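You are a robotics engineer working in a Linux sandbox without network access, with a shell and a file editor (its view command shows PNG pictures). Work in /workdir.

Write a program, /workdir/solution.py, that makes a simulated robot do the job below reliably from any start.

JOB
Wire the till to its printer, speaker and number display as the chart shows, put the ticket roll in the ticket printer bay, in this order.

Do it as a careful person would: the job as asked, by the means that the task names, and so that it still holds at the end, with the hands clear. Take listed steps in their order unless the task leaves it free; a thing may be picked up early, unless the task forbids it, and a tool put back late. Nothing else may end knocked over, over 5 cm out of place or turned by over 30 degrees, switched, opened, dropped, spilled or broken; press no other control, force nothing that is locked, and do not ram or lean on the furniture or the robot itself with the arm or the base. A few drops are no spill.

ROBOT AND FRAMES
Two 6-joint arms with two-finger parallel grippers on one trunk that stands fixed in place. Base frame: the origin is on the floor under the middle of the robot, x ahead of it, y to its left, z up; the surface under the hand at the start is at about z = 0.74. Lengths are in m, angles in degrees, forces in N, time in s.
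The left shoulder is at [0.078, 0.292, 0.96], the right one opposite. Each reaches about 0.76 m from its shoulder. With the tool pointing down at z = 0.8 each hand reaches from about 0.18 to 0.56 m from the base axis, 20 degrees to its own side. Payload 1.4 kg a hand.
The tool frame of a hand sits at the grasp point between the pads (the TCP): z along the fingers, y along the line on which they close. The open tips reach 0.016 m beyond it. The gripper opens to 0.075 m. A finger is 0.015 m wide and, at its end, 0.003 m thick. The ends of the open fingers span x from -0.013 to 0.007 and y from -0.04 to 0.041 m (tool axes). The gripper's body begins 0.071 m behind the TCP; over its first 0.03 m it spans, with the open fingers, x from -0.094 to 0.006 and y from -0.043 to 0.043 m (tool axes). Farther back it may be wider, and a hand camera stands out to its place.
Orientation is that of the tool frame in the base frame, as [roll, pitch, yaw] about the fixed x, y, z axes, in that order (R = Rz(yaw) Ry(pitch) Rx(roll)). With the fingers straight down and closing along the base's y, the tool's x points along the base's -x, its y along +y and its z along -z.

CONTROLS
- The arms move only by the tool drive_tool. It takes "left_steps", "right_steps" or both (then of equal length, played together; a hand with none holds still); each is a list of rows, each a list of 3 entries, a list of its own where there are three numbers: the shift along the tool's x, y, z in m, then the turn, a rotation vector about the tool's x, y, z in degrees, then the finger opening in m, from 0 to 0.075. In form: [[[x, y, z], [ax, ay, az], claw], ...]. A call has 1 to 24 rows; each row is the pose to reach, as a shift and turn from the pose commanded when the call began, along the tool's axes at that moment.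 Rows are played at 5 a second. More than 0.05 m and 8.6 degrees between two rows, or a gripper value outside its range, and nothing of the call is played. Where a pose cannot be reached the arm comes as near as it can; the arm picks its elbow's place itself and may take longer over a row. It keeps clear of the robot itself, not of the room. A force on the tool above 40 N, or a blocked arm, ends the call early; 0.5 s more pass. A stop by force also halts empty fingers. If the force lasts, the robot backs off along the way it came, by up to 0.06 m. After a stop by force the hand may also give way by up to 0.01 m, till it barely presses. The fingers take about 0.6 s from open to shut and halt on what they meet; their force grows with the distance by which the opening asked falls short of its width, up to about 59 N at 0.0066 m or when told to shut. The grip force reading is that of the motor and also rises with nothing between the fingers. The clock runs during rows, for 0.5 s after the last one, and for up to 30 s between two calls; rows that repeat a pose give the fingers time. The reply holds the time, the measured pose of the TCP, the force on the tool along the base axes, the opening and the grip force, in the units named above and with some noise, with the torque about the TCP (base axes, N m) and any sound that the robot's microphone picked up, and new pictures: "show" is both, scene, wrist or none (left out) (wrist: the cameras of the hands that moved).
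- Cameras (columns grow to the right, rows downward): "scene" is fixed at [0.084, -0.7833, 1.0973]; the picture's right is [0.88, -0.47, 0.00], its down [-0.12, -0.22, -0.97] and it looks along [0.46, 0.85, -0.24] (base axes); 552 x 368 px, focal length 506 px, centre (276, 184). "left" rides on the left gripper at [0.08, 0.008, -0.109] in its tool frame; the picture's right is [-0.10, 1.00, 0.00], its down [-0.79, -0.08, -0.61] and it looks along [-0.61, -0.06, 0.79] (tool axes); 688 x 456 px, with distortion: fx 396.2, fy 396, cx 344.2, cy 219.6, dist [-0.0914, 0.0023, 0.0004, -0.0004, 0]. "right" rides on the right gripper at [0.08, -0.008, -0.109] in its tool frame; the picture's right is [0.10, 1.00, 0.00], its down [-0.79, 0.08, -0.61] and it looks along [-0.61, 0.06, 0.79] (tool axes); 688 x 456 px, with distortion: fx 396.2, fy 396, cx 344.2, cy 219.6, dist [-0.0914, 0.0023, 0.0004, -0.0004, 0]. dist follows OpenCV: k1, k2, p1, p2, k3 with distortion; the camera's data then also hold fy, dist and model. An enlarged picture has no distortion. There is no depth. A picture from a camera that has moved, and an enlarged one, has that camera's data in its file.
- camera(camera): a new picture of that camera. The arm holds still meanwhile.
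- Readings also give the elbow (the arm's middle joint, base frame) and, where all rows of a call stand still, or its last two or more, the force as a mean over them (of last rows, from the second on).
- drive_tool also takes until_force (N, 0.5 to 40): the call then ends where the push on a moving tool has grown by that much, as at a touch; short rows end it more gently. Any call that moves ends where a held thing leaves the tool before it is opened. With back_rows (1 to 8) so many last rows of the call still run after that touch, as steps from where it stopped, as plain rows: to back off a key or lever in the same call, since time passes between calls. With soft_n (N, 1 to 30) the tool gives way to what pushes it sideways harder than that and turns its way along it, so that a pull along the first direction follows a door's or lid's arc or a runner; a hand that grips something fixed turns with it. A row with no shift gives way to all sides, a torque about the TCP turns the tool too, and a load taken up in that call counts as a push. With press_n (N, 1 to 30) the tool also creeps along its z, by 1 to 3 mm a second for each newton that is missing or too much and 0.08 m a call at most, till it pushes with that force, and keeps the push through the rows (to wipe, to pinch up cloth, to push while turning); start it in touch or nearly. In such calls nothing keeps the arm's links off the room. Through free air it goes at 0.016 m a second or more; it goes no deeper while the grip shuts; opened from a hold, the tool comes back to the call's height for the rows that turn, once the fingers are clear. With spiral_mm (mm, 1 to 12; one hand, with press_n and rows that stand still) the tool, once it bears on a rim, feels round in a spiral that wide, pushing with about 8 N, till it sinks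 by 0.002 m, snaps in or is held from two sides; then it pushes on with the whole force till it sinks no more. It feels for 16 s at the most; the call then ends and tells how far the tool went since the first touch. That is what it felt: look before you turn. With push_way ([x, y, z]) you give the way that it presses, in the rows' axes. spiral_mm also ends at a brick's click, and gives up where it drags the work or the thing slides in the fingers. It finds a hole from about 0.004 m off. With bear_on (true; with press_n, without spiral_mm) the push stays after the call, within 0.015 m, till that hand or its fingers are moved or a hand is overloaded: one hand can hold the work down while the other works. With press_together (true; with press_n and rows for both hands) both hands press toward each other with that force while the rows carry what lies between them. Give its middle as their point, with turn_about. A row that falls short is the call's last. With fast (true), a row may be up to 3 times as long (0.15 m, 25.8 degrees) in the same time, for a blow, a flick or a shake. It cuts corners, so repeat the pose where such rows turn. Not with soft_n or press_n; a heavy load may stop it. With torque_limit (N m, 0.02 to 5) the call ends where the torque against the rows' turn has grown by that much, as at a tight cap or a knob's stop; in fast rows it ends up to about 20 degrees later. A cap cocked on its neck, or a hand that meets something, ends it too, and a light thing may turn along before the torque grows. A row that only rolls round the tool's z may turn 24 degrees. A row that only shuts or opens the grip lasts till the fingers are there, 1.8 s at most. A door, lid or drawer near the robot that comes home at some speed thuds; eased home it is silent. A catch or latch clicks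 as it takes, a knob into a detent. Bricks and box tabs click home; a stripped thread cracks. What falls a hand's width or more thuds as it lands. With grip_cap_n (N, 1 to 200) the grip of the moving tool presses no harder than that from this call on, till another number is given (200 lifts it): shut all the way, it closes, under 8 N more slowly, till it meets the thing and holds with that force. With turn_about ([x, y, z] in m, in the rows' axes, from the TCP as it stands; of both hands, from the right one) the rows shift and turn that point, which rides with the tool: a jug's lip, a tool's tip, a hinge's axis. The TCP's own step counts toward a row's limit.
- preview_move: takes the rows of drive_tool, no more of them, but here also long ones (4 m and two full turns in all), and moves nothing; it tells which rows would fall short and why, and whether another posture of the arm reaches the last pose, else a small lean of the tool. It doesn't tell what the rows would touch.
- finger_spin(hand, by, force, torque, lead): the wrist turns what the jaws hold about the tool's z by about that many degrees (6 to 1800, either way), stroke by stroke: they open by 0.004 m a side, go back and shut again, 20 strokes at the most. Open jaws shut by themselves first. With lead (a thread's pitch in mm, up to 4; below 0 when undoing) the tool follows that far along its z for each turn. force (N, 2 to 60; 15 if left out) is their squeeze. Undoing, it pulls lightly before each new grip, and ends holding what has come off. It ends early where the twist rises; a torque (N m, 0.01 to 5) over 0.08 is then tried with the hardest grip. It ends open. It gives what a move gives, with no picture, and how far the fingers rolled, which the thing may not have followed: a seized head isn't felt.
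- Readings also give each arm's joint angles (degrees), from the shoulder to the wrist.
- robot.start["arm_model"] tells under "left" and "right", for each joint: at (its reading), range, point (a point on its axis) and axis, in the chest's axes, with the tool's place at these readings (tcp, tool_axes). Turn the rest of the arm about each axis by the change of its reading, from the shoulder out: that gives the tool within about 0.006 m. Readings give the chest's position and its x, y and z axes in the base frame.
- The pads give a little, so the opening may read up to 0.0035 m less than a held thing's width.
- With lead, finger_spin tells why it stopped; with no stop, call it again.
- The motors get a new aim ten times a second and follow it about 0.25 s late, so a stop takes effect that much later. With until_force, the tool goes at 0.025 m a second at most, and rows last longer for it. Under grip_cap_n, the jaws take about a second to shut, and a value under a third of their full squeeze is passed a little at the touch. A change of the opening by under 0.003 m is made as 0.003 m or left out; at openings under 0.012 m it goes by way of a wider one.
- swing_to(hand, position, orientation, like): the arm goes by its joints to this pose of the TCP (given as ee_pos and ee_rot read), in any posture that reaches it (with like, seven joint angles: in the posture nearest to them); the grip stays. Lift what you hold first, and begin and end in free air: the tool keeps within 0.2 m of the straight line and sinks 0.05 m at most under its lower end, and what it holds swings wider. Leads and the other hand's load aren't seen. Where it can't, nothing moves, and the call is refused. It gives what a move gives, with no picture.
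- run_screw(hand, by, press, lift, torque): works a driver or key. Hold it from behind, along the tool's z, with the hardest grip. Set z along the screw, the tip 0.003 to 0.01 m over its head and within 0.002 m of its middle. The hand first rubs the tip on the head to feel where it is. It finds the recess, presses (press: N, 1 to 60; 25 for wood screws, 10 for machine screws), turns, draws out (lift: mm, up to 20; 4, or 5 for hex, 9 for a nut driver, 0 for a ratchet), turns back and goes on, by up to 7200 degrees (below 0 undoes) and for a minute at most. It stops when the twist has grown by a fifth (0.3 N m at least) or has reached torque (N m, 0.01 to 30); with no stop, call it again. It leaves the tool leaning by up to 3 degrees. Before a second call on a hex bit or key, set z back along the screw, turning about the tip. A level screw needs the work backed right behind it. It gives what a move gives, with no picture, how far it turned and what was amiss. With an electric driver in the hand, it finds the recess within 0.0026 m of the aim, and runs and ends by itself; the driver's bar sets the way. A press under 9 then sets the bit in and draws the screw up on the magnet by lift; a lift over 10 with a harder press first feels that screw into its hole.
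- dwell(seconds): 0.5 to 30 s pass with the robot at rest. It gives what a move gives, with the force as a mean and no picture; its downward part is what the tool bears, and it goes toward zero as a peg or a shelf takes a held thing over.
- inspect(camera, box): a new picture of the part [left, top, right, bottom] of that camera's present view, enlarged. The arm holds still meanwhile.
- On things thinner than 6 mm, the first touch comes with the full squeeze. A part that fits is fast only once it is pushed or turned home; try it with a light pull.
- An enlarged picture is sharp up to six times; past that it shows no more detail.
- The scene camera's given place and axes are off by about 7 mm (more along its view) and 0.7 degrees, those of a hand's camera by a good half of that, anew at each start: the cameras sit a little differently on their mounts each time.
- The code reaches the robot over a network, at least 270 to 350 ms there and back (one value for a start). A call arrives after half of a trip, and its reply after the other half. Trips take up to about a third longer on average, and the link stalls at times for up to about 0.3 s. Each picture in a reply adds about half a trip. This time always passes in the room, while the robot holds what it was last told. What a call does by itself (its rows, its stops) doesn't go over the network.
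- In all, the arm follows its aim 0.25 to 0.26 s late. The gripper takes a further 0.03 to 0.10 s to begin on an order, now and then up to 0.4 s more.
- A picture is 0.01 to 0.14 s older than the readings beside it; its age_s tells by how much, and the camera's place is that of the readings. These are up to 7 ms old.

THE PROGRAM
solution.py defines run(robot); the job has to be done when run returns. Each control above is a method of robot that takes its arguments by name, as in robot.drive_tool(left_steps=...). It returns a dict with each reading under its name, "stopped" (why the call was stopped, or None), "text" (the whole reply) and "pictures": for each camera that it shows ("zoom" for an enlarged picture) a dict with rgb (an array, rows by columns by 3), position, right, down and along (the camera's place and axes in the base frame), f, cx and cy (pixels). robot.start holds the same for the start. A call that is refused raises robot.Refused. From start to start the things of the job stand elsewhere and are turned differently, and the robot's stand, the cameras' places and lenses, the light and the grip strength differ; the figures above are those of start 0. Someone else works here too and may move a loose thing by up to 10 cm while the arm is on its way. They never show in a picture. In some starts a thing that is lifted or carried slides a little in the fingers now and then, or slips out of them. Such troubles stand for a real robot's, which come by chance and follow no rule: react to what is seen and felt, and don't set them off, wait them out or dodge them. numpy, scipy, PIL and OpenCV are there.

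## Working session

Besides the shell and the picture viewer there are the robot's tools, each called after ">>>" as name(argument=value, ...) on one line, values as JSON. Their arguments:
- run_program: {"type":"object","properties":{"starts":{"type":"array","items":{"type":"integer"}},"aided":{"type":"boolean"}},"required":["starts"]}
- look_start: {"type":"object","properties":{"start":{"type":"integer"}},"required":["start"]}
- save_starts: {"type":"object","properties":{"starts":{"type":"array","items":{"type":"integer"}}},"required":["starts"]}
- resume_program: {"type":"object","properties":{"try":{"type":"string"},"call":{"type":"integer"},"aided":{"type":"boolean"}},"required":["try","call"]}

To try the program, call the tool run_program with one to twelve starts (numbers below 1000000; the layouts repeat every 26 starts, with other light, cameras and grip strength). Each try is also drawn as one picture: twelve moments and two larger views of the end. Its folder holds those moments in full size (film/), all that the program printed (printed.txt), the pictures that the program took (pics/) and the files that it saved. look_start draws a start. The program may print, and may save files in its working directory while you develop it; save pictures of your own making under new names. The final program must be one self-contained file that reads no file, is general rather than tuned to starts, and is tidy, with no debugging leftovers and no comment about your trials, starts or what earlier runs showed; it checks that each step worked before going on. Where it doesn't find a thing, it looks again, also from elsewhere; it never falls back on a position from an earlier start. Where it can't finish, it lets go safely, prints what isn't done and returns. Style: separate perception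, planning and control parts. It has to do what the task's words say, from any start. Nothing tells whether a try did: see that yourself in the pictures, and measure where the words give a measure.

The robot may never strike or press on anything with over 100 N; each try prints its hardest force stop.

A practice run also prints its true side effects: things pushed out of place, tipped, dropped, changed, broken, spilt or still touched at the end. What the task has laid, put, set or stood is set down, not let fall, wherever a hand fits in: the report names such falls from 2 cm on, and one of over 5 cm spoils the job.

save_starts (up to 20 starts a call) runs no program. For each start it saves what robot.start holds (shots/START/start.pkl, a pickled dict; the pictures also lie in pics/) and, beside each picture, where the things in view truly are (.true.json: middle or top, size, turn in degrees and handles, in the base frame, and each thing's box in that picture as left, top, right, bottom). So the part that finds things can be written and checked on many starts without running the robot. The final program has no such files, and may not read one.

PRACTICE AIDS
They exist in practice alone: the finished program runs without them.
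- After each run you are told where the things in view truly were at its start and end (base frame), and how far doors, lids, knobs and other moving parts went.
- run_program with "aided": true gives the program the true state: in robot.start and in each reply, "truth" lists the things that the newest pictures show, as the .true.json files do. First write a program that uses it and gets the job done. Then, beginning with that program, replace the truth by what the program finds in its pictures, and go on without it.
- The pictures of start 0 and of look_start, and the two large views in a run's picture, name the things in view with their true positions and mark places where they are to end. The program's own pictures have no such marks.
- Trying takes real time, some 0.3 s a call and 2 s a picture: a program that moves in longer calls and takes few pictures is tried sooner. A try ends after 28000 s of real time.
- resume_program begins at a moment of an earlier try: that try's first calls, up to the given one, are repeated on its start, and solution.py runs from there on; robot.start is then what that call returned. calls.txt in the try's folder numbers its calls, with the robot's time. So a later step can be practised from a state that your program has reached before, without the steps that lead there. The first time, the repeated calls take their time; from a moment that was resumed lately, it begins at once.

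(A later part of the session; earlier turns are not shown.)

```bash
cd /workdir; cat src/20_models.py | cut -c1-140 | grep -v '^    "' ; cat src/25_plugs.py
```

```text
# ======================================================================================
# Models of the things
# ======================================================================================

# Bold capitals of the printed labels, 100 units high: advance, then outline and holes as x y pairs.
GLYPHS = {
          "31 16 50 16 65 20 75 33 78 50 75 67 65 79 47 84 31 84"),
          "27 50 30 33 40 20 56 15 73 20 83 33 86 50 83 67 73 80 56 85 40 80 30 67"),
          "31 51 53 51 65 55 71 67 66 79 52 84 31 84"),
          "31 54 58 54 71 58 76 69 71 80 58 84 31 84"),
              "70 98 82 90 89 75 68 73 62 83 48 87 33 84 28 74 33 66 47 61 71 55 85 46 91 30 87 13 74 2 48 -1 "
              "25 1 11 11"),
                "70 61 74 76 69 91 57 99",
          "40 45 51 41 56 29 52 17 40 13 29 17 25 29 30 41", "40 87 50 83 53 73 50 63 40 59 31 63 28 73 31 83"),
}


def box_outline(u, v, width, height):
    return np.array([(-1, -1), (-1, 1), (1, 1), (1, -1)]) * (width / 2, height / 2) + (u, v)


def disc_outline(u, v, diameter, corners=32):
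    angles = np.arange(corners) * 2 * np.pi / corners
    return np.c_[np.cos(angles), np.sin(angles)] * diameter / 2 + (u, v)


def lettering(word, u, v, width, height):
    letters, pen = [], 0
    for letter in word:
        advance, *outlines = GLYPHS[letter]
        letters.append([np.array(o.split(), float).reshape(-1, 2) + (pen, 0) for o in outlines])
        pen += advance
    left, right = letters[0][0][:, 0].min(), letters[-1][0][:, 0].max()
    scale = (width / (right - left), height / 100)
    return [[(o - ((left + right) / 2, 50)) * scale + (u, v) for o in letter] for letter in letters]


@dataclass(eq=False)
class Face:

    Places are in mm: u to the right of the face's middle, v above the table. The device's frame
    stands at u = v = 0, with x pointing into the device.
    paint: float
    ink: float
    shapes: list = field(default_factory=list)
    marks: list = field(default_factory=list)
    letters: list = field(default_factory=list)
    landmarks: list = field(default_factory=list)
    sockets: dict = field(default_factory=dict)

    def add(self, outlines, shade, margin=None):
        """Prints a shape; with a margin, it also becomes a mark to measure by."""
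        self.shapes.append((outlines, shade))
        if margin is not None:
            corners = np.vstack(outlines)
            self.marks.append((*(corners.min(0) - margin), *(corners.max(0) + margin)))

    def add_word(self, word, u, v, width, height):
        for letter in lettering(word, u, v, width, height):
            self.add(letter, self.ink, margin=1.4)
            self.letters.append(self.marks.pop())

    def add_socket(self, name, u, label):
        """Prints a socket and its label, given as (offset, width, height)."""
        size, (offset, width, height) = SOCKET_SIZES[name], label
        outline = box_outline if len(size) == 2 else disc_outline
        self.add([outline(u, SOCKET_V, *np.add(size, 2 * SOCKET_RIM))], 150, margin=0.8)
        self.add([outline(u, SOCKET_V, *size)], 30)
        self.sockets[name] = self.marks[-1]
        self.add_word(name.upper(), u + offset, LABEL_V, width, height)
        self.landmarks.append((u - width / 2 - 3, SOCKET_V - 8, u + width / 2 + 3, LABEL_V + 7))


# In mm: width and height, or diameter, of each socket; its rim; the heights of its middle and of its label.
SOCKET_SIZES = {"printer": (12.6, 9.2), "speaker": (4.4,), "display": (6.4,)}
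SOCKET_RIM, SOCKET_PROUD, SOCKET_V, LABEL_V = 0.8, 0.3, 45.0, 65.7


def make_faces():
    till, printer, speaker, display = Face(180, 35), Face(50, 240), Face(160, 35), Face(48, 230)
    till.add_socket("printer", -90, label=(0.0, 53.0, 8.6))
    till.add_socket("display", 20, label=(0.0, 53.5, 8.9))
    till.add_socket("speaker", 100, label=(-0.25, 54.35, 7.9))
    for vents in np.split(np.linspace(-126.4, 127.3, 36), 12):
        till.add([box_outline(u, 15.55, 2.4, 17) for u in vents], 50, margin=2.2)
    printer.add_socket("printer", 0, label=(0.2, 53.8, 8.6))
    speaker.add_socket("speaker", 0, label=(-0.05, 54.25, 7.9))
    for columns in np.split(np.linspace(-27, 27, 8), 4):
        for rows in np.split(84 + 7.48 * np.arange(6), 3):
            speaker.add([disc_outline(u, v, 3.7) for u in columns for v in rows], 35, margin=1.8)
    display.add_socket("display", 0, label=(0.2, 53.5, 8.9))
    display.add([box_outline(0, 113, 88, 58)], 22)
    for digit in lettering("88", -0.15, 112.65, 61.6, 39.5):
        display.add(digit, 100, margin=1.5)
    bay = Face(100, 30, landmarks=[(-19.0, -7.0, 19.0, 7.0)])
    bay.add_word("ROLL", 0, 0, 33.2, 8.6)
    return {"till": till, "printer": printer, "speaker": speaker, "display": display, "bay": bay}


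FACES = make_faces()
DEVICES = ("till", "printer", "speaker", "display")


def face_points(uv, proud=0.0):
    uv = np.asarray(uv, float)
    return np.stack([np.full(uv.shape[:-1], -proud), -uv[..., 0], uv[..., 1]], axis=-1) * MM


# Boxes (near x, far x, right y, left y, bottom z, top z) in each device's frame.
SOLIDS = {
             (0.16, 0.30, -0.13, 0.13, 0.083, 0.095)],
}
# The part of the table on which things may lie, in the printer's frame.
TABLE_TOP = (-0.27, 0.27, -0.75, 0.33, -0.01, 0.06)
# How far to the left of the till each device roughly stands; this only guides the search for it.
ROW = {"till": 0.0, "printer": 0.255, "speaker": -0.235, "display": -0.37}

# The hand, in the tool frame.
OPEN = 0.075
CAMERA_AT = np.array([0.08, 0.0, -0.109])
# Sections through the end of a finger: z, front x, back x, thickness.
FINGER_END = ((0.016, -0.004, 0.005, 0.0028), (0.004, -0.0145, 0.0052, 0.0052), (-0.006, -0.023, 0.0055, 0.007))
# A finger seen from the side (x, z), and boxes round the gripper, the wrist and the camera.
FINGER_PROFILE = ((0.0055, -0.071), (0.0055, -0.02), (0.005, 0.016), (-0.004, 0.016), (-0.032, -0.017),
                  (-0.05, -0.038), (-0.068, -0.046), (-0.094, -0.05), (-0.094, -0.071))
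HAND_BLOCKS = ((-0.094, 0.006, -0.043, 0.043, -0.101, -0.071), (-0.1, 0.01, -0.045, 0.045, -0.135, -0.101),
               (-0.125, 0.0, -0.045, 0.045, -0.2, -0.135), (0.068, 0.091, -0.02, 0.02, -0.124, -0.101))


def finger_end(side, opening):
    return np.array([(x, side * (opening / 2 + y), z) for z, front, back, thickness in FINGER_END
                     for x in (front, back) for y in (0, thickness)])


def past_fingers(points, eye, opening, margin):
    x, y, z = np.moveaxis(np.linspace(points, eye, 60), 2, 0)
    front = np.interp(-z, *np.array([(-z, x) for x, z in FINGER_PROFILE[3:8]]).T)
    within = (np.abs(y) > opening / 2 - margin) & (x > front - margin) & (x < 0.0055 + margin) & (z < 0.016 + margin)
    return ~within.any(axis=0)


def box_corners(box):
    return np.array(list(itertools.product(box[:2], box[2:4], box[4:])), float)


def box_distance(points, box):
    beyond = np.maximum(np.array(box[::2]) - points, points - np.array(box[1::2]))
    return np.linalg.norm(np.maximum(beyond, 0), axis=-1) + np.minimum(beyond.max(axis=-1), 0)


# The direction, in the tool frame, in which the camera sees past the fingertips.
FREE_SIGHT = np.array([-np.sin(19 * DEG), 0.0, np.cos(19 * DEG)])

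ROLL_RADIUS, ROLL_CORE, ROLL_WIDTH = 0.029, 0.006, 0.044
# In the printer's frame: the bay's floor, as a face, and the middle of the roll as it stands there.
BAY_FLOOR, BAY_DEPTH = frame(turn([0, np.pi / 2, 0]), (0.0495, 0.0, 0.08)), 0.024
ROLL_SEAT = BAY_FLOOR[:3, 3] + ROLL_RADIUS * UP
ROLL_RIMS = np.array([(x, y, z) for x, z in disc_outline(0, 0, 2 * ROLL_RADIUS)
                      for y in (-ROLL_WIDTH / 2, ROLL_WIDTH / 2)])


def roll_distance(points):
    x, y, z = points.T
    return box_distance(np.c_[np.hypot(x, z), y], (-ROLL_RADIUS, ROLL_RADIUS, -ROLL_WIDTH / 2, ROLL_WIDTH / 2))

CABLE_Z = TABLE_Z + 3 * MM


@dataclass(frozen=True)
class Lead:
    """A lead, the length of its cable and the shape of its two plugs.

    A plug's frame sits in the middle of the front of its body: x along the tip, z up as it lies.
    """
    colour: str
    device: str
    cable: float
    width: float
    tip: float
    length: float = 28 * MM
    height: float = 12 * MM
    rounding: float = 3.0 * MM
    boot: float = 10 * MM
    boot_radii: tuple = (4.0 * MM, 2.8 * MM)

    @property
    def middle(self):
        return np.array([-self.length / 2, 0, 0])

    @property
    def point(self):
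        return np.array([self.tip, 0, 0])

    @property
    def box(self):
        return -self.length - self.boot, self.tip, -self.width / 2, self.width / 2, -self.height / 2, self.height / 2


LEADS = (Lead("blue", "printer", cable=0.345, width=16 * MM, tip=13 * MM),
         Lead("green", "speaker", cable=0.255, width=12 * MM, tip=14 * MM),
         Lead("red", "display", cable=0.56, width=12 * MM, tip=10 * MM))


@dataclass(frozen=True)
class Port:
    """The socket of a device that a lead goes into."""
    device: str
    lead: Lead

    def __str__(self):
        return f"the {self.lead.colour} lead into the {self.device}"
```

```bash
cd /workdir; python dev/t_22b.py; python dev/t_22.py | tail -18; grep -A8 "^SOLIDS" src/20_models.py; ls runs/017_start22 runs/018_start22 runs/039_start22 | head -40; for r in 017 018 039; do echo == $r; head -c 1800 runs/${r}_start22/debug.txt; done
```

```text
left flip 0    rolls -90..90
 30    .      .      .      .      .      .      .      .      .      .      .     5/---   .   
 40    .      .      .      .      .      .      .      .      .      .    11/--- 16/---   .   
 50    .     9/ 27  9/ 26  9/---  9/--- 10/--- 13/--- 10/---  9/--- 10/--- 16/--- 16/---   .   
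 60    .    14/ 39 16/ 40 16/ 29 16/--- 16/--- 16/--- 16/--- 16/--- 16/--- 16/--- 14/---   .   
 70    .    10/ 40  5/ 42   .      .      .      .      .      .      .     5/--- 10/---   .   
left flip 1    rolls -90..90
-10    .      .      .      .      .      .      .      .      .      .      .     5/---   .   
  0    .      .      .      .     7/---  7/--- 11/---  7/---  7/--- 14/--- 15/--- 16/---   .   
 10    .      .      .      .     8/--- 11/--- 16/--- 11/---  8/--- 16/--- 16/--- 16/---   .   
 20    .      .      .      .    13/--- 16/--- 16/--- 16/--- 14/--- 16/--- 16/--- 16/---   .   
 30    .      .      .      .    16/--- 16/--- 16/--- 16/--- 16/--- 16/--- 16/--- 10/---   .   
 40    .     5/ 42  8/ 41 12/--- 16/--- 16/--- 16/--- 16/--- 16/--- 12/---  8/---  5/---   .   
 50    .      .      .      .      .     6/--- 15/---  6/---   .      .      .      .      .   
right flip 0    rolls -90..90
 30    .      .      .      .      .      .      .      .      .      .      .     5/129   .   
 40    .      .      .      .      .      .      .      .      .      .    11/153 16/138   .   
 50    .     9/146  9/160  9/171  9/--- 10/--- 13/--- 10/---  9/--- 10/174 16/164 16/150   .   
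 60    .    14/163 16/172 16/--- 16/--- 16/--- 16/--- 16/--- 16/--- 16/--- 16/174 14/167   .   
 70    .    10/---  5/---   .      .      .      .      .      .      .     5/--- 10/---   .   
right flip 1    rolls -90..90
-10    .      .      .      .      .      .      .      .      .      .      .     5/115   .   
  0    .      .      .      .     7/---  7/--- 11/---  7/---  7/--- 14/--- 15/--- 16/122   .   
 10    .      .      .      .     8/--- 11/--- 16/--- 11/---  8/--- 16/--- 16/--- 16/129   .   
 20    .      .      .      .    13/--- 16/--- 16/--- 16/--- 14/--- 16/--- 16/--- 16/136   .   
 30    .      .      .      .    16/--- 16/--- 16/--- 16/--- 16/--- 16/--- 16/--- 10/143   .   
 40    .     5/148  8/--- 12/--- 16/--- 16/--- 16/--- 16/--- 16/--- 12/---  8/---  5/150   .   
 50    .      .      .      .      .     6/--- 15/---  6/---   .      .      .      .      .   
29
 [ 0.39 -0.25  1.17]
 [ 0.35 -0.25  1.14]] [ 0.3  -0.25  1.  ]
the green lead into the speaker [ 0.32 -0.36  0.79]
 0  -40/---  -25/ 87  -31/100  -34/113  -34/124  -34/133  -34/141  -34/145  -31/147  -22/144  -18/135 
10  -41/---  -26/ 93  -22/107  -24/120  -30/132  -29/142  -30/150  -24/156  -22/158  -19/157  -19/150 
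20  -37/---  -25/ 99  -23/113  -16/127  -19/139  -19/150  -19/159  -16/166  -16/170  -14/169  -14/165 
30  -26/---  -17/106   -8/119   -6/133  -10/146   -8/158  -10/168  -16/---  -20/---  -20/---  -20/--- 
36  -19/ 96  -15/109   -1/123   -1/136   -4/149   -1/162   -4/172   -9/---  -19/---  -19/---  -19/--- 
42   -7/100   -7/113    5/126    3/140    3/153    6/165    3/---   -5/---   -7/---   -7/---   -7/--- 
48    5/104    5/117   14/130   11/143   13/156   15/168   13/---    5/---    5/---    5/---    5/--- 
the red lead into the display [ 0.23 -0.46  0.79]
 0  -27/108  -27/119  -21/129  -18/136  -18/141  -18/143  -18/141  -18/137  -18/130  -18/121  -18/110 
10  -27/115  -27/127  -27/137  -19/145  -19/150  -19/152  -19/151  -19/147  -19/139  -19/129  -14/117 
20  -35/122  -35/134  -31/146  -19/154  -19/160  -19/162  -19/161  -19/156  -19/148  -11/137   -7/124 
30  -25/128  -23/142  -20/154  -12/163  -16/169  -13/172  -16/170  -12/165  -13/156   -2/145    3/131 
36  -19/132  -19/146  -13/159   -8/169  -10/---   -5/---  -10/---   -8/171   -7/161    5/149   10/135 
42   -7/136   -7/151   -7/163   -3/174   -2/---    1/---   -2/---   -3/---   -2/166   13/154   15/139 
48    5/140    5/155    5/168    5/---    7/---   10/---    7/---    5/---    6/171   16/158   16/143 
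SOLIDS = {
    "till": [(0, 0.32, -0.145, 0.145, 0, 0.083), (0.014, 0.14, -0.125, 0.125, 0.083, 0.137),
             (0.16, 0.30, -0.13, 0.13, 0.083, 0.095)],
    "printer": [(0, 0.115, -0.0525, 0.0525, 0, 0.105)],
    "speaker": [(0, 0.07, -0.0425, 0.0425, 0, 0.139)],
    "display": [(0, 0.04, -0.0525, 0.0525, 0, 0.149)],
}
# The part of the table on which things may lie, in the printer's frame.
TABLE_TOP = (-0.27, 0.27, -0.75, 0.33, -0.01, 0.06)
runs/017_start22:
calls.txt
debug.txt
film
film.png
pics
printed.txt
solution.py

runs/018_start22:
calls.txt
debug.txt
film
film.png
pics
printed.txt
solution.py

runs/039_start22:
pics
== 017
right the green lead into the speaker
30 lim   ok    ok    ok    ok    ok    body  body  body  body  body  
42 ok    ok    ok    ok    body* body  body  body  body  lim   lim   
      -60 every row is in reach
      0 right hand would fall short: row 1 (row 1: the arm would meet the robot's body; short by 0.038 m and 11.0 degrees; no clear posture reaches the last pose from here; it does with the tool turned by [-7.0, 7.0, -11.0] degrees about the base axes)
      60 right hand would fall short: row 1 (row 1: joint 3 at its end (1 is at the shoulder); short by 0.066 m and 29.0 degrees; no clear posture reaches the last pose from here)
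48 ok    ok    ok    body* body  body  body  body  lim   lim   lim   
right the red lead into the display
30 body  body  body  body  body  body  body  body  body  body  body  
42 body  body  body  body  body  body  body  body  body  body  body  
      -60 right hand would fall short: row 1 (row 1: the arm would meet the robot's body; short by 0.119 m and 30.0 degrees; no clear posture reaches the last pose from here)
      0 right hand would fall short: row 1 (row 1: the arm would meet the robot's body; short by 0.16 m and 36.0 degrees; no clear posture reaches the last pose from here)
      60 right hand would fall short: row 1 (row 1: the arm would meet the robot's body; short by 0.19 m and 61.0 degrees; no clear posture reaches the last pose from here)
48 body  body  body  body  body  body  body  body  body  body  body  
left the green lead into the speaker
      -60 every row is in reach
      0 left hand would fall short: row 1 (row 1: the arm would meet the robot's body; short by 0.133 m and 11.0 degrees; another posture of the arm reaches the last pose)
      60 left hand would fall short: row 1 (row 1: the arm would meet the robot'== 018
left 0 50 -75  the arm would meet the robot's body; short by 0.208 m and 19.0 degrees; no clear posture reaches the last pose from here)
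left 0 50 -60  the arm would meet the robot's body; short by 0.201 m and 17.0 degrees; no clear posture reaches the last pose from here)
left 0 60 -75  the arm would meet the robot's body; short by 0.225 m and 21.0 degrees; no clear posture reaches the last pose from here)
left 0 60 -60  the arm would meet the robot's body; short by 0.227 m and 20.0 degrees; no clear posture reaches the last pose from here)
left 0 60 -45  the arm would meet the robot's body; short by 0.229 m and 19.0 degrees; no clear posture reaches the last pose from here)
left 0 70 -75  the arm would meet the robot's body; short by 0.243 m and 24.0 degrees; no clear posture reaches the last pose from here)
left 0 70 -60  the arm would meet the robot's body; short by 0.253 m and 23.0 degrees; no clear posture reaches the last pose from here)
left 1 40 -75  joint 6 at its end (1 is at the shoulder); short by 0.371 m and 73.0 degrees; no clear posture reaches the last pose from here)
left 1 40 -60  joint 6 at its end (1 is at the shoulder); short by 0.392 m and 73.0 degrees; no clear posture reaches the last pose from here)
right 0 30 75  the arm would meet the robot's body; short by 0.176 m and 57.0 degrees; no clear posture reaches the last pose from here; it does with the tool turned by [5.0, -8.0, 12.0] degrees about the base axes
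right 0 40 60  the arm would meet the robot's body; short by 0.179 m and 55.0 degrees; no clear posture reaches the last pose from here)
right 0 40 75  the arm would meet the robot's body; short by 0.185 m and 63.0 degrees; no clear posture reaches the last pose from here; it does with the tool turned by [3.0, -8.0, 12.0] degrees about th== 039head: cannot open 'runs/039_start22/debug.txt' for reading: No such file or directory
```

>>> run_program(starts=[1062,1063,1064,1065,1066,1067,1068,1069,1070,1071,1072,1073])

```text
start 1062: the program ran to its end; ended at 256 s after 190 calls; force stops 0; side effects: none; picture: runs/051_start1062/film.png
truly, at the start (base frame, m): blue lead middle [0.449, -0.008, 0.743]; blue plug middle [0.507, -0.122, 0.746], turned -111.0 degrees; blue plug middle [0.569, 0.036, 0.746], turned -112.0 degrees; green lead middle [0.329, -0.13, 0.743]; green plug middle [0.424, -0.097, 0.746], turned -110.0 degrees; green plug middle [0.379, -0.218, 0.746], turned -110.0 degrees; red lead middle [0.303, -0.283, 0.743]; red plug middle [0.482, -0.167, 0.746], turned -117.0 degrees; red plug middle [0.384, -0.468, 0.746], turned -89.0 degrees; ticket roll middle [0.666, 0.086, 0.773], turned 0.0 degrees; ticket printer bay top [0.703, -0.052, 0.82], turned -135.0 degrees; cream till middle [0.612, -0.343, 0.808], turned -138.0 degrees
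truly, at the end (base frame, m): blue lead middle [0.544, -0.019, 0.767]; blue plug middle [0.565, -0.154, 0.785], turned -138.0 degrees; blue plug middle [0.66, -0.009, 0.785], turned -135.0 degrees; green lead middle [0.329, -0.13, 0.743]; green plug middle [0.424, -0.097, 0.746], turned -110.0 degrees; green plug middle [0.379, -0.218, 0.746], turned -110.0 degrees; red lead middle [0.303, -0.283, 0.743]; red plug middle [0.482, -0.167, 0.746], turned -117.0 degrees; red plug middle [0.384, -0.468, 0.746], turned -89.0 degrees; ticket roll middle [0.666, 0.086, 0.773], turned 0.0 degrees; ticket printer bay top [0.703, -0.052, 0.82], turned -135.0 degrees; cream till middle [0.612, -0.343, 0.808], turned -138.0 degrees
Plugged the blue lead into the printer.
Plugged the blue lead into the till.
Trying again, as the left hand cannot reach the socket of the speaker.
Trying again, as the right hand cannot reach the socket of the speaker.
Trying again, as the right hand cannot reach the socket of the speaker.
Trying again, as the right hand cannot reach the socket of the speaker.
Not done: wiring the till to the speaker, wiring the till to the display, putting the roll in the bay.

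start 1063: the program ran to its end; ended at 549 s after 381 calls; force stops 0; side effects: none; picture: runs/051_start1063/film.png
truly, at the start (base frame, m): blue lead middle [0.364, 0.031, 0.743]; blue plug middle [0.401, -0.091, 0.746], turned -121.0 degrees; blue plug middle [0.49, 0.054, 0.746], turned -122.0 degrees; green lead middle [0.323, -0.259, 0.743]; green plug middle [0.414, -0.207, 0.746], turned -102.0 degrees; green plug middle [0.386, -0.334, 0.746], turned -102.0 degrees; red lead middle [0.284, -0.4, 0.742]; red plug middle [0.341, -0.193, 0.746], turned -69.0 degrees; red plug middle [0.467, -0.514, 0.746], turned -69.0 degrees; ticket roll middle [0.362, 0.329, 0.773], turned -65.0 degrees; ticket printer bay top [0.584, 0.11, 0.82], turned -90.0 degrees; roll holder middle [0.362, 0.328, 0.745], turned -65.0 degrees
truly, at the end (base frame, m): blue lead middle [0.437, 0.022, 0.766]; blue plug middle [0.535, -0.065, 0.785], turned -93.0 degrees; blue plug middle [0.524, 0.11, 0.785], turned -90.0 degrees; green lead middle [0.447, -0.32, 0.777]; green plug middle [0.526, -0.254, 0.785], turned -93.0 degrees; green plug middle [0.524, -0.38, 0.785], turned -90.0 degrees; red lead middle [0.398, -0.342, 0.757]; red plug middle [0.528, -0.174, 0.785], turned -93.0 degrees; red plug middle [0.521, -0.514, 0.785], turned -93.0 degrees; ticket roll middle [0.587, 0.111, 0.849], turned -90.0 degrees; ticket printer bay top [0.584, 0.11, 0.82], turned -90.0 degrees; roll holder middle [0.359, 0.329, 0.745], turned -64.0 degrees
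Plugged the blue lead into the printer.
Plugged the blue lead into the till.
Plugged the green lead into the speaker.
Plugged the green lead into the till.
Plugged the red lead into the display.
Plugged the red lead into the till.
Trying again, as the left arm did not get there: stopped in row 6 (left hand): the held thing left the tool; the commanded pose is now the measured one.
The job is done.

start 1064: the program ran to its end; ended at 632 s after 446 calls; force stops 0; side effects: none; picture: runs/051_start1064/film.png
truly, at the start (base frame, m): blue lead middle [0.339, 0.394, 0.743]; blue plug middle [0.443, 0.32, 0.746], turned -84.0 degrees; blue plug middle [0.425, 0.489, 0.746], turned -84.0 degrees; green lead middle [0.368, 0.073, 0.743]; green plug middle [0.436, 0.148, 0.746], turned -82.0 degrees; green plug middle [0.455, 0.02, 0.746], turned -82.0 degrees; red lead middle [0.283, 0.035, 0.742]; red plug middle [0.335, 0.243, 0.746], turned -68.0 degrees; red plug middle [0.467, -0.076, 0.746], turned -67.0 degrees; ticket roll middle [0.478, 0.389, 0.773], turned 151.0 degrees; ticket printer bay top [0.584, 0.46, 0.82], turned -90.0 degrees; roll holder middle [0.478, 0.39, 0.745], turned 151.0 degrees
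truly, at the end (base frame, m): blue lead middle [0.431, 0.375, 0.766]; blue plug middle [0.524, 0.29, 0.785], turned -90.0 degrees; blue plug middle [0.524, 0.46, 0.785], turned -90.0 degrees; green lead middle [0.447, 0.035, 0.777]; green plug middle [0.524, 0.1, 0.785], turned -90.0 degrees; green plug middle [0.524, -0.03, 0.785], turned -90.0 degrees; red lead middle [0.396, 0.006, 0.757]; red plug middle [0.522, 0.18, 0.785], turned -90.0 degrees; red plug middle [0.522, -0.165, 0.785], turned -90.0 degrees; ticket roll middle [0.582, 0.459, 0.849], turned 90.0 degrees; ticket printer bay top [0.584, 0.46, 0.82], turned -90.0 degrees; roll holder middle [0.478, 0.39, 0.745], turned 151.0 degrees
Plugged the blue lead into the till.
Plugged the blue lead into the printer.
Plugged the green lead into the speaker.
Plugged the green lead into the till.
Trying again, as the right hand cannot make out the speaker.
Trying again, as the right hand cannot make out the speaker.
Trying again, as the right hand cannot make out the speaker.
Plugged the red lead into the display.
Plugged the red lead into the till.
The job is done.

start 1065: the program ran to its end; ended at 635 s after 431 calls; force stops 0; side effects: none; picture: runs/051_start1065/film.png
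truly, at the start (base frame, m): blue lead middle [0.295, 0.197, 0.743]; blue plug middle [0.413, 0.131, 0.746], turned -74.0 degrees; blue plug middle [0.365, 0.294, 0.746], turned -74.0 degrees; green lead middle [0.217, 0.062, 0.744]; green plug middle [0.297, 0.124, 0.746], turned -92.0 degrees; green plug middle [0.293, -0.006, 0.746], turned -92.0 degrees; red lead middle [0.25, -0.148, 0.742]; red plug middle [0.336, 0.049, 0.746], turned -77.0 degrees; red plug middle [0.415, -0.287, 0.746], turned -77.0 degrees; ticket roll middle [0.475, 0.546, 0.773], turned 58.0 degrees; ticket printer bay top [0.534, 0.36, 0.82], turned -90.0 degrees; cream till middle [0.641, 0.091, 0.808], turned -96.0 degrees; roll holder middle [0.475, 0.546, 0.745], turned 58.0 degrees
truly, at the end (base frame, m): blue lead middle [0.383, 0.293, 0.766]; blue plug middle [0.478, 0.198, 0.785], turned -96.0 degrees; blue plug middle [0.474, 0.36, 0.785], turned -90.0 degrees; green lead middle [0.392, -0.06, 0.777]; green plug middle [0.459, 0.009, 0.785], turned -96.0 degrees; green plug middle [0.474, -0.13, 0.785], turned -90.0 degrees; red lead middle [0.347, -0.083, 0.757]; red plug middle [0.465, 0.089, 0.785], turned -96.0 degrees; red plug middle [0.472, -0.265, 0.785], turned -90.0 degrees; ticket roll middle [0.535, 0.36, 0.849], turned 90.0 degrees; ticket printer bay top [0.534, 0.36, 0.82], turned -90.0 degrees; roll holder middle [0.476, 0.546, 0.745], turned 58.0 degrees
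Plugged the blue lead into the printer.
Plugged the blue lead into the till.
Plugged the green lead into the speaker.
Plugged the green lead into the till.
Plugged the red lead into the till.
Plugged the red lead into the display.
The job is done.

start 1066: the program ran to its end; ended at 477 s after 348 calls; force stops 0; side effects: none; picture: runs/051_start1066/film.png
truly, at the start (base frame, m): blue lead middle [0.355, 0.242, 0.743]; blue plug middle [0.43, 0.139, 0.746], turned -102.0 degrees; blue plug middle [0.465, 0.305, 0.746], turned -102.0 degrees; green lead middle [0.318, -0.036, 0.744]; green plug middle [0.416, -0.01, 0.746], turned -115.0 degrees; green plug middle [0.361, -0.127, 0.746], turned -114.0 degrees; red lead middle [0.335, -0.114, 0.743]; red plug middle [0.448, 0.067, 0.746], turned -86.0 degrees; red plug middle [0.48, -0.275, 0.746], turned -87.0 degrees; ticket roll middle [0.442, 0.464, 0.773], turned -27.0 degrees; ticket printer bay top [0.584, 0.31, 0.82], turned -90.0 degrees; roll holder middle [0.442, 0.464, 0.745], turned -27.0 degrees; cream till middle [0.686, 0.071, 0.808], turned -85.0 degrees
truly, at the end (base frame, m): blue lead middle [0.422, 0.227, 0.767]; blue plug middle [0.506, 0.144, 0.785], turned -85.0 degrees; blue plug middle [0.524, 0.31, 0.785], turned -90.0 degrees; green lead middle [0.448, -0.113, 0.772]; green plug middle [0.525, -0.045, 0.785], turned -85.0 degrees; green plug middle [0.524, -0.18, 0.785], turned -90.0 degrees; red lead middle [0.411, -0.178, 0.761]; red plug middle [0.515, 0.034, 0.785], turned -85.0 degrees; red plug middle [0.522, -0.315, 0.785], turned -90.0 degrees; ticket roll middle [0.585, 0.31, 0.849], turned -90.0 degrees; ticket printer bay top [0.584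, 0.31, 0.82], turned -90.0 degrees; roll holder middle [0.442, 0.464, 0.745], turned -27.0 degrees
Plugged the blue lead into the printer.
Plugged the blue lead into the till.
Plugged the green lead into the speaker.
Plugged the green lead into the till.
Plugged the red lead into the display.
Plugged the red lead into the till.
The job is done.

start 1067: the program ran to its end; ended at 550 s after 372 calls; force stops 0; side effects: none; picture: runs/051_start1067/film.png
truly, at the start (base frame, m): blue lead middle [0.395, 0.258, 0.743]; blue plug middle [0.465, 0.151, 0.746], turned -105.0 degrees; blue plug middle [0.509, 0.316, 0.746], turned -105.0 degrees; green lead middle [0.353, -0.106, 0.743]; green plug middle [0.425, -0.034, 0.746], turned -85.0 degrees; green plug middle [0.437, -0.163, 0.746], turned -85.0 degrees; red lead middle [0.213, -0.141, 0.72]; red plug middle [0.344, 0.022, 0.746], turned -94.0 degrees; red plug middle [0.322, -0.321, 0.747], turned -93.0 degrees; ticket roll middle [0.495, 0.435, 0.773], turned 15.0 degrees; ticket printer bay top [0.584, 0.21, 0.82], turned -90.0 degrees; roll holder middle [0.495, 0.435, 0.745], turned 15.0 degrees
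truly, at the end (base frame, m): blue lead middle [0.42, 0.122, 0.767]; blue plug middle [0.499, 0.032, 0.785], turned -85.0 degrees; blue plug middle [0.524, 0.21, 0.785], turned -90.0 degrees; green lead middle [0.442, -0.222, 0.777]; green plug middle [0.516, -0.157, 0.785], turned -85.0 degrees; green plug middle [0.524, -0.28, 0.785], turned -90.0 degrees; red lead middle [0.386, -0.254, 0.757]; red plug middle [0.506, -0.078, 0.785], turned -85.0 degrees; red plug middle [0.522, -0.415, 0.785], turned -90.0 degrees; ticket roll middle [0.584, 0.21, 0.849], turned -90.0 degrees; ticket printer bay top [0.584, 0.21, 0.82], turned -90.0 degrees; roll holder middle [0.495, 0.435, 0.745], turned 15.0 degrees
Plugged the blue lead into the till.
Plugged the blue lead into the printer.
Plugged the green lead into the speaker.
Plugged the green lead into the till.
Plugged the red lead into the display.
Plugged the red lead into the till.
The job is done.

start 1068: the program ran to its end; ended at 512 s after 355 calls; force stops 0; side effects: none; picture: runs/051_start1068/film.png
truly, at the start (base frame, m): blue lead middle [0.3, 0.289, 0.743]; blue plug middle [0.378, 0.188, 0.746], turned -100.0 degrees; blue plug middle [0.409, 0.355, 0.746], turned -101.0 degrees; green lead middle [0.334, -0.162, 0.743]; green plug middle [0.372, -0.068, 0.746], turned -62.0 degrees; green plug middle [0.433, -0.183, 0.746], turned -62.0 degrees; red lead middle [0.28, -0.154, 0.742]; red plug middle [0.399, 0.025, 0.746], turned -87.0 degrees; red plug middle [0.417, -0.32, 0.746], turned -87.0 degrees; ticket roll middle [0.448, 0.442, 0.773], turned 132.0 degrees; ticket printer bay top [0.534, 0.31, 0.82], turned -90.0 degrees; roll holder middle [0.449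, 0.442, 0.745], turned 132.0 degrees; cream till middle [0.642, 0.038, 0.808], turned -96.0 degrees
truly, at the end (base frame, m): blue lead middle [0.383, 0.23, 0.766]; blue plug middle [0.48, 0.146, 0.785], turned -96.0 degrees; blue plug middle [0.474, 0.31, 0.785], turned -90.0 degrees; green lead middle [0.392, -0.111, 0.778]; green plug middle [0.46, -0.043, 0.785], turned -96.0 degrees; green plug middle [0.474, -0.18, 0.785], turned -90.0 degrees; red lead middle [0.347, -0.134, 0.756]; red plug middle [0.467, 0.037, 0.785], turned -96.0 degrees; red plug middle [0.472, -0.315, 0.785], turned -90.0 degrees; ticket roll middle [0.535, 0.31, 0.849], turned 90.0 degrees; ticket printer bay top [0.534, 0.31, 0.82], turned -90.0 degrees; roll holder middle [0.449, 0.442, 0.745], turned 132.0 degrees
Plugged the blue lead into the till.
Plugged the blue lead into the printer.
Plugged the green lead into the speaker.
Plugged the green lead into the till.
Plugged the red lead into the till.
Plugged the red lead into the display.
The job is done.

start 1069: the program ran to its end; ended at 537 s after 385 calls; force stops 0; side effects: none; picture: runs/051_start1069/film.png
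truly, at the start (base frame, m): blue lead middle [0.308, -0.029, 0.743]; blue plug middle [0.394, -0.124, 0.746], turned -96.0 degrees; blue plug middle [0.412, 0.045, 0.746], turned -96.0 degrees; green lead middle [0.314, -0.271, 0.743]; green plug middle [0.351, -0.176, 0.746], turned -61.0 degrees; green plug middle [0.412, -0.293, 0.746], turned -62.0 degrees; red lead middle [0.265, -0.351, 0.742]; red plug middle [0.423, -0.205, 0.746], turned -97.0 degrees; red plug middle [0.36, -0.543, 0.746], turned -100.0 degrees; ticket roll middle [0.332, 0.216, 0.773], turned -68.0 degrees; ticket printer bay top [0.534, 0.06, 0.82], turned -90.0 degrees; roll holder middle [0.331, 0.216, 0.745], turned -68.0 degrees; cream till middle [0.647, -0.198, 0.808], turned -92.0 degrees
truly, at the end (base frame, m): blue lead middle [0.382, -0.021, 0.766]; blue plug middle [0.478, -0.102, 0.785], turned -92.0 degrees; blue plug middle [0.474, 0.06, 0.785], turned -90.0 degrees; green lead middle [0.397, -0.36, 0.778]; green plug middle [0.472, -0.292, 0.785], turned -92.0 degrees; green plug middle [0.474, -0.43, 0.785], turned -90.0 degrees; red lead middle [0.348, -0.386, 0.757]; red plug middle [0.472, -0.212, 0.785], turned -92.0 degrees; red plug middle [0.472, -0.565, 0.785], turned -90.0 degrees; ticket roll middle [0.535, 0.06, 0.849], turned -90.0 degrees; ticket printer bay top [0.534, 0.06, 0.82], turned -90.0 degrees; roll holder middle [0.331, 0.217, 0.745], turned -68.0 degrees; cream till middle [0.647, -0.198, 0.808], turned -92.0 degrees
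Plugged the blue lead into the printer.
Plugged the blue lead into the till.
Plugged the green lead into the speaker.
Plugged the green lead into the till.
Plugged the red lead into the till.
Plugged the red lead into the display.
The job is done.

start 1070: the program ran to its end; ended at 542 s after 399 calls; force stops 0; side effects: none; picture: runs/051_start1070/film.png
truly, at the start (base frame, m): blue lead middle [0.331, 0.229, 0.743]; blue plug middle [0.417, 0.134, 0.746], turned -96.0 degrees; blue plug middle [0.436, 0.303, 0.746], turned -96.0 degrees; green lead middle [0.338, -0.155, 0.743]; green plug middle [0.399, -0.074, 0.746], turned -77.0 degrees; green plug middle [0.428, -0.201, 0.746], turned -77.0 degrees; red lead middle [0.294, -0.169, 0.742]; red plug middle [0.43, -0.002, 0.746], turned -93.0 degrees; red plug middle [0.415, -0.347, 0.746], turned -93.0 degrees; ticket roll middle [0.441, 0.448, 0.773], turned -103.0 degrees; ticket printer bay top [0.534, 0.26, 0.82], turned -90.0 degrees; roll holder middle [0.441, 0.448, 0.745], turned -103.0 degrees
truly, at the end (base frame, m): blue lead middle [0.397, 0.17, 0.767]; blue plug middle [0.504, 0.085, 0.785], turned -94.0 degrees; blue plug middle [0.474, 0.26, 0.785], turned -90.0 degrees; green lead middle [0.405, -0.162, 0.777]; green plug middle [0.474, -0.23, 0.785], turned -90.0 degrees; red lead middle [0.357, -0.19, 0.757]; red plug middle [0.494, -0.025, 0.785], turned -95.0 degrees; red plug middle [0.472, -0.365, 0.785], turned -90.0 degrees; ticket roll middle [0.533, 0.26, 0.849], turned -90.0 degrees; ticket printer bay top [0.534, 0.26, 0.82], turned -90.0 degrees; roll holder middle [0.441, 0.448, 0.745], turned -103.0 degrees
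Plugged the blue lead into the till.
Plugged the blue lead into the printer.
Plugged the green lead into the speaker.
Plugged the green lead into the till.
Trying again, as the red plug has slid in the fingers.
Plugged the red lead into the display.
Plugged the red lead into the till.
The job is done.

start 1071: the program ran to its end; ended at 543 s after 378 calls; force stops 0; side effects: none; picture: runs/051_start1071/film.png
truly, at the start (base frame, m): blue lead middle [0.363, 0.193, 0.743]; blue plug middle [0.484, 0.153, 0.746], turned -66.0 degrees; blue plug middle [0.416, 0.309, 0.746], turned -66.0 degrees; green lead middle [0.363, 0.006, 0.743]; green plug middle [0.458, 0.041, 0.746], turned -110.0 degrees; green plug middle [0.415, -0.081, 0.746], turned -110.0 degrees; red lead middle [0.229, -0.079, 0.731]; red plug middle [0.341, 0.103, 0.746], turned -86.0 degrees; red plug middle [0.366, -0.241, 0.746], turned -86.0 degrees; ticket roll middle [0.437, 0.485, 0.773], turned 52.0 degrees; ticket printer bay top [0.584, 0.36, 0.82], turned -90.0 degrees; roll holder middle [0.437, 0.485, 0.745], turned 52.0 degrees
truly, at the end (base frame, m): blue lead middle [0.433, 0.27, 0.767]; blue plug middle [0.526, 0.188, 0.785], turned -85.0 degrees; blue plug middle [0.523, 0.36, 0.785], turned -90.0 degrees; green lead middle [0.457, -0.065, 0.777]; green plug middle [0.544, -0.001, 0.785], turned -85.0 degrees; green plug middle [0.524, -0.13, 0.785], turned -90.0 degrees; red lead middle [0.401, -0.098, 0.757]; red plug middle [0.534, 0.078, 0.785], turned -85.0 degrees; red plug middle [0.522, -0.265, 0.785], turned -90.0 degrees; ticket roll middle [0.585, 0.36, 0.849], turned 90.0 degrees; ticket printer bay top [0.584, 0.36,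 0.82], turned -90.0 degrees; roll holder middle [0.437, 0.485, 0.745], turned 52.0 degrees
Plugged the blue lead into the printer.
Plugged the blue lead into the till.
Plugged the green lead into the speaker.
Plugged the green lead into the till.
Plugged the red lead into the display.
Trying again, as the red plug is not where it was.
Plugged the red lead into the till.
The job is done.

start 1072: the program ran to its end; ended at 478 s after 343 calls; force stops 0; side effects: none; picture: runs/051_start1072/film.png
truly, at the start (base frame, m): blue lead middle [0.358, 0.087, 0.743]; blue plug middle [0.419, -0.025, 0.746], turned -110.0 degrees; blue plug middle [0.476, 0.135, 0.746], turned -110.0 degrees; green lead middle [0.336, -0.154, 0.743]; green plug middle [0.436, -0.137, 0.746], turned -121.0 degrees; green plug middle [0.369, -0.249, 0.746], turned -121.0 degrees; red lead middle [0.302, -0.231, 0.742]; red plug middle [0.452, -0.078, 0.746], turned -98.0 degrees; red plug middle [0.406, -0.42, 0.746], turned -98.0 degrees; ticket roll middle [0.489, 0.343, 0.773], turned 85.0 degrees; roll holder middle [0.49, 0.343, 0.745], turned 85.0 degrees
truly, at the end (base frame, m): blue lead middle [0.419, 0.125, 0.767]; blue plug middle [0.499, 0.035, 0.785], turned -88.0 degrees; blue plug middle [0.524, 0.21, 0.785], turned -90.0 degrees; green lead middle [0.437, -0.221, 0.778]; green plug middle [0.505, -0.155, 0.785], turned -88.0 degrees; green plug middle [0.524, -0.28, 0.785], turned -90.0 degrees; red lead middle [0.384, -0.247, 0.757]; red plug middle [0.501, -0.075, 0.785], turned -88.0 degrees; red plug middle [0.522, -0.415, 0.785], turned -90.0 degrees; ticket roll middle [0.585, 0.21, 0.849], turned 91.0 degrees; ticket printer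 bay top [0.584, 0.21, 0.82], turned -90.0 degrees; roll holder middle [0.49, 0.343, 0.745], turned 85.0 degrees
Plugged the blue lead into the printer.
Plugged the blue lead into the till.
Plugged the green lead into the till.
Plugged the green lead into the speaker.
Plugged the red lead into the till.
Plugged the red lead into the display.
The job is done.

start 1073: the program ran to its end; ended at 498 s after 339 calls; force stops 0; side effects: none; picture: runs/051_start1073/film.png
truly, at the start (base frame, m): blue lead middle [0.285, 0.135, 0.743]; blue plug middle [0.355, 0.028, 0.746], turned -105.0 degrees; blue plug middle [0.399, 0.192, 0.746], turned -105.0 degrees; green lead middle [0.275, -0.25, 0.743]; green plug middle [0.325, -0.162, 0.746], turned -70.0 degrees; green plug middle [0.37, -0.284, 0.746], turned -70.0 degrees; red lead middle [0.281, -0.271, 0.742]; red plug middle [0.418, -0.106, 0.746], turned -93.0 degrees; red plug middle [0.4, -0.45, 0.746], turned -93.0 degrees; ticket roll middle [0.501, 0.416, 0.773], turned 102.0 degrees; ticket printer bay top [0.534, 0.16, 0.82], turned -90.0 degrees; roll holder middle [0.502, 0.416, 0.745], turned 102.0 degrees; cream till middle [0.643, -0.121, 0.808], turned -97.0 degrees
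truly, at the end (base frame, m): blue lead middle [0.385, 0.077, 0.767]; blue plug middle [0.483, -0.011, 0.785], turned -97.0 degrees; blue plug middle [0.473, 0.16, 0.785], turned -90.0 degrees; green lead middle [0.391, -0.263, 0.777]; green plug middle [0.46, -0.199, 0.785], turned -97.0 degrees; green plug middle [0.474, -0.33, 0.785], turned -90.0 degrees; red lead middle [0.346, -0.29, 0.757]; red plug middle [0.467, -0.12, 0.785], turned -97.0 degrees; red plug middle [0.472, -0.465, 0.785], turned -90.0 degrees; ticket roll middle [0.535, 0.16, 0.849], turned 90.0 degrees; ticket printer bay top [0.534, 0.16, 0.82], turned -90.0 degrees
Plugged the blue lead into the till.
Plugged the blue lead into the printer.
Plugged the green lead into the speaker.
Plugged the green lead into the till.
Plugged the red lead into the display.
Plugged the red lead into the till.
The job is done.
```

```bash
cd /workdir; cmp solution.py keep/final_049.py && echo same; sed -n 1,32p solution.py; grep -nE "^\s*#|  # " solution.py | grep -v "=====" | cut -c1-150; awk 'length>120' solution.py | wc -l; grep -niE "layout|trial|earlier run|start [0-9]|debug" solution.py
```

```text
same
"""Wires a till to its printer, speaker and number display, then loads the ticket roll.

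Parts: models of the things, geometry and kinematics, perception, planning, control, the job.
Lengths are in metres and angles in radians unless a name or comment says otherwise.
"""
import itertools
from collections import Counter
from contextlib import suppress
from dataclasses import dataclass, field
from functools import lru_cache, partial

import cv2
import numpy as np
from scipy import ndimage
from scipy.sparse.csgraph import dijkstra
from scipy.spatial.distance import cdist
from scipy.spatial.transform import Rotation

MM = 0.001
DEG = np.pi / 180
TABLE_Z = 0.74
UP = np.array([0.0, 0.0, 1.0])
HANDS = ("left", "right")


# ======================================================================================
# Geometry and kinematics
# ======================================================================================

def turn(vector):
    """Rotation matrix of a rotation vector."""
    return cv2.Rodrigues(np.asarray(vector, float))[0]
27:# Geometry and kinematics
152:# Models of the things
155:# Bold capitals of the printed labels, 100 units high: advance, then outline and holes as x y pairs.
241:# In mm: width and height, or diameter, of each socket; its rim; the heights of its middle and of its label.
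277:# Boxes (near x, far x, right y, left y, bottom z, top z) in each device's frame.
285:# The part of the table on which things may lie, in the printer's frame.
287:# How far to the left of the till each device roughly stands; this only guides the search for it.
290:# The hand, in the tool frame.
293:# Sections through the end of a finger: z, front x, back x, thickness.
295:# A finger seen from the side (x, z), and boxes round the gripper, the wrist and the camera.
326:# The direction, in the tool frame, in which the camera sees past the fingertips.
330:# In the printer's frame: the bay's floor, as a face, and the middle of the roll as it stands there.
391:# Perception: pictures, and the printed marks on the devices
394:# The size, in mm, of a pixel of a face that is drawn from its model.
529:# Perception: where the devices and the hands truly are
820:# Perception: outlines, plugs and cables
948:# How far a plug may be from the pose in which it is sought: three shifts and three turns.
1084:# Perception: the ticket roll
1088:# How far the roll may be from the pose in which it is sought: three shifts and three turns.
1250:# Planning
1254:# Heights at which the hand waits over its grip and the roll over its seat, and the step back from the roll.
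1508:# Control: one arm
1523:# N m for each radian by which a joint trails its command.
1725:# Control: plugging in
1728:# How far the arm's links bend, unseen by its readings, for each newton of a push.
1730:# How far to the left and up from a socket's middle a plug is aimed, one go after the other.
1732:# How far a plug may seem to stand out of its socket: at first, and after it has been pushed once and twice more.
2042:# Control: loading the roll
2198:# The job
0
702:            trial = state.copy()
703:            trial[active] = values
706:                pose = self.tool(trial) if owner == "tool" else self.device(owner, trial)
708:            return ((picture.pixels(placed, self.camera(picture, trial)) - pixels) / noise).ravel()
914:        def misfit(trial):
915:            return np.sum((picture.pixels(carry(nudged(pose, trial), points)) - goals) * ways, axis=1) / noise
```

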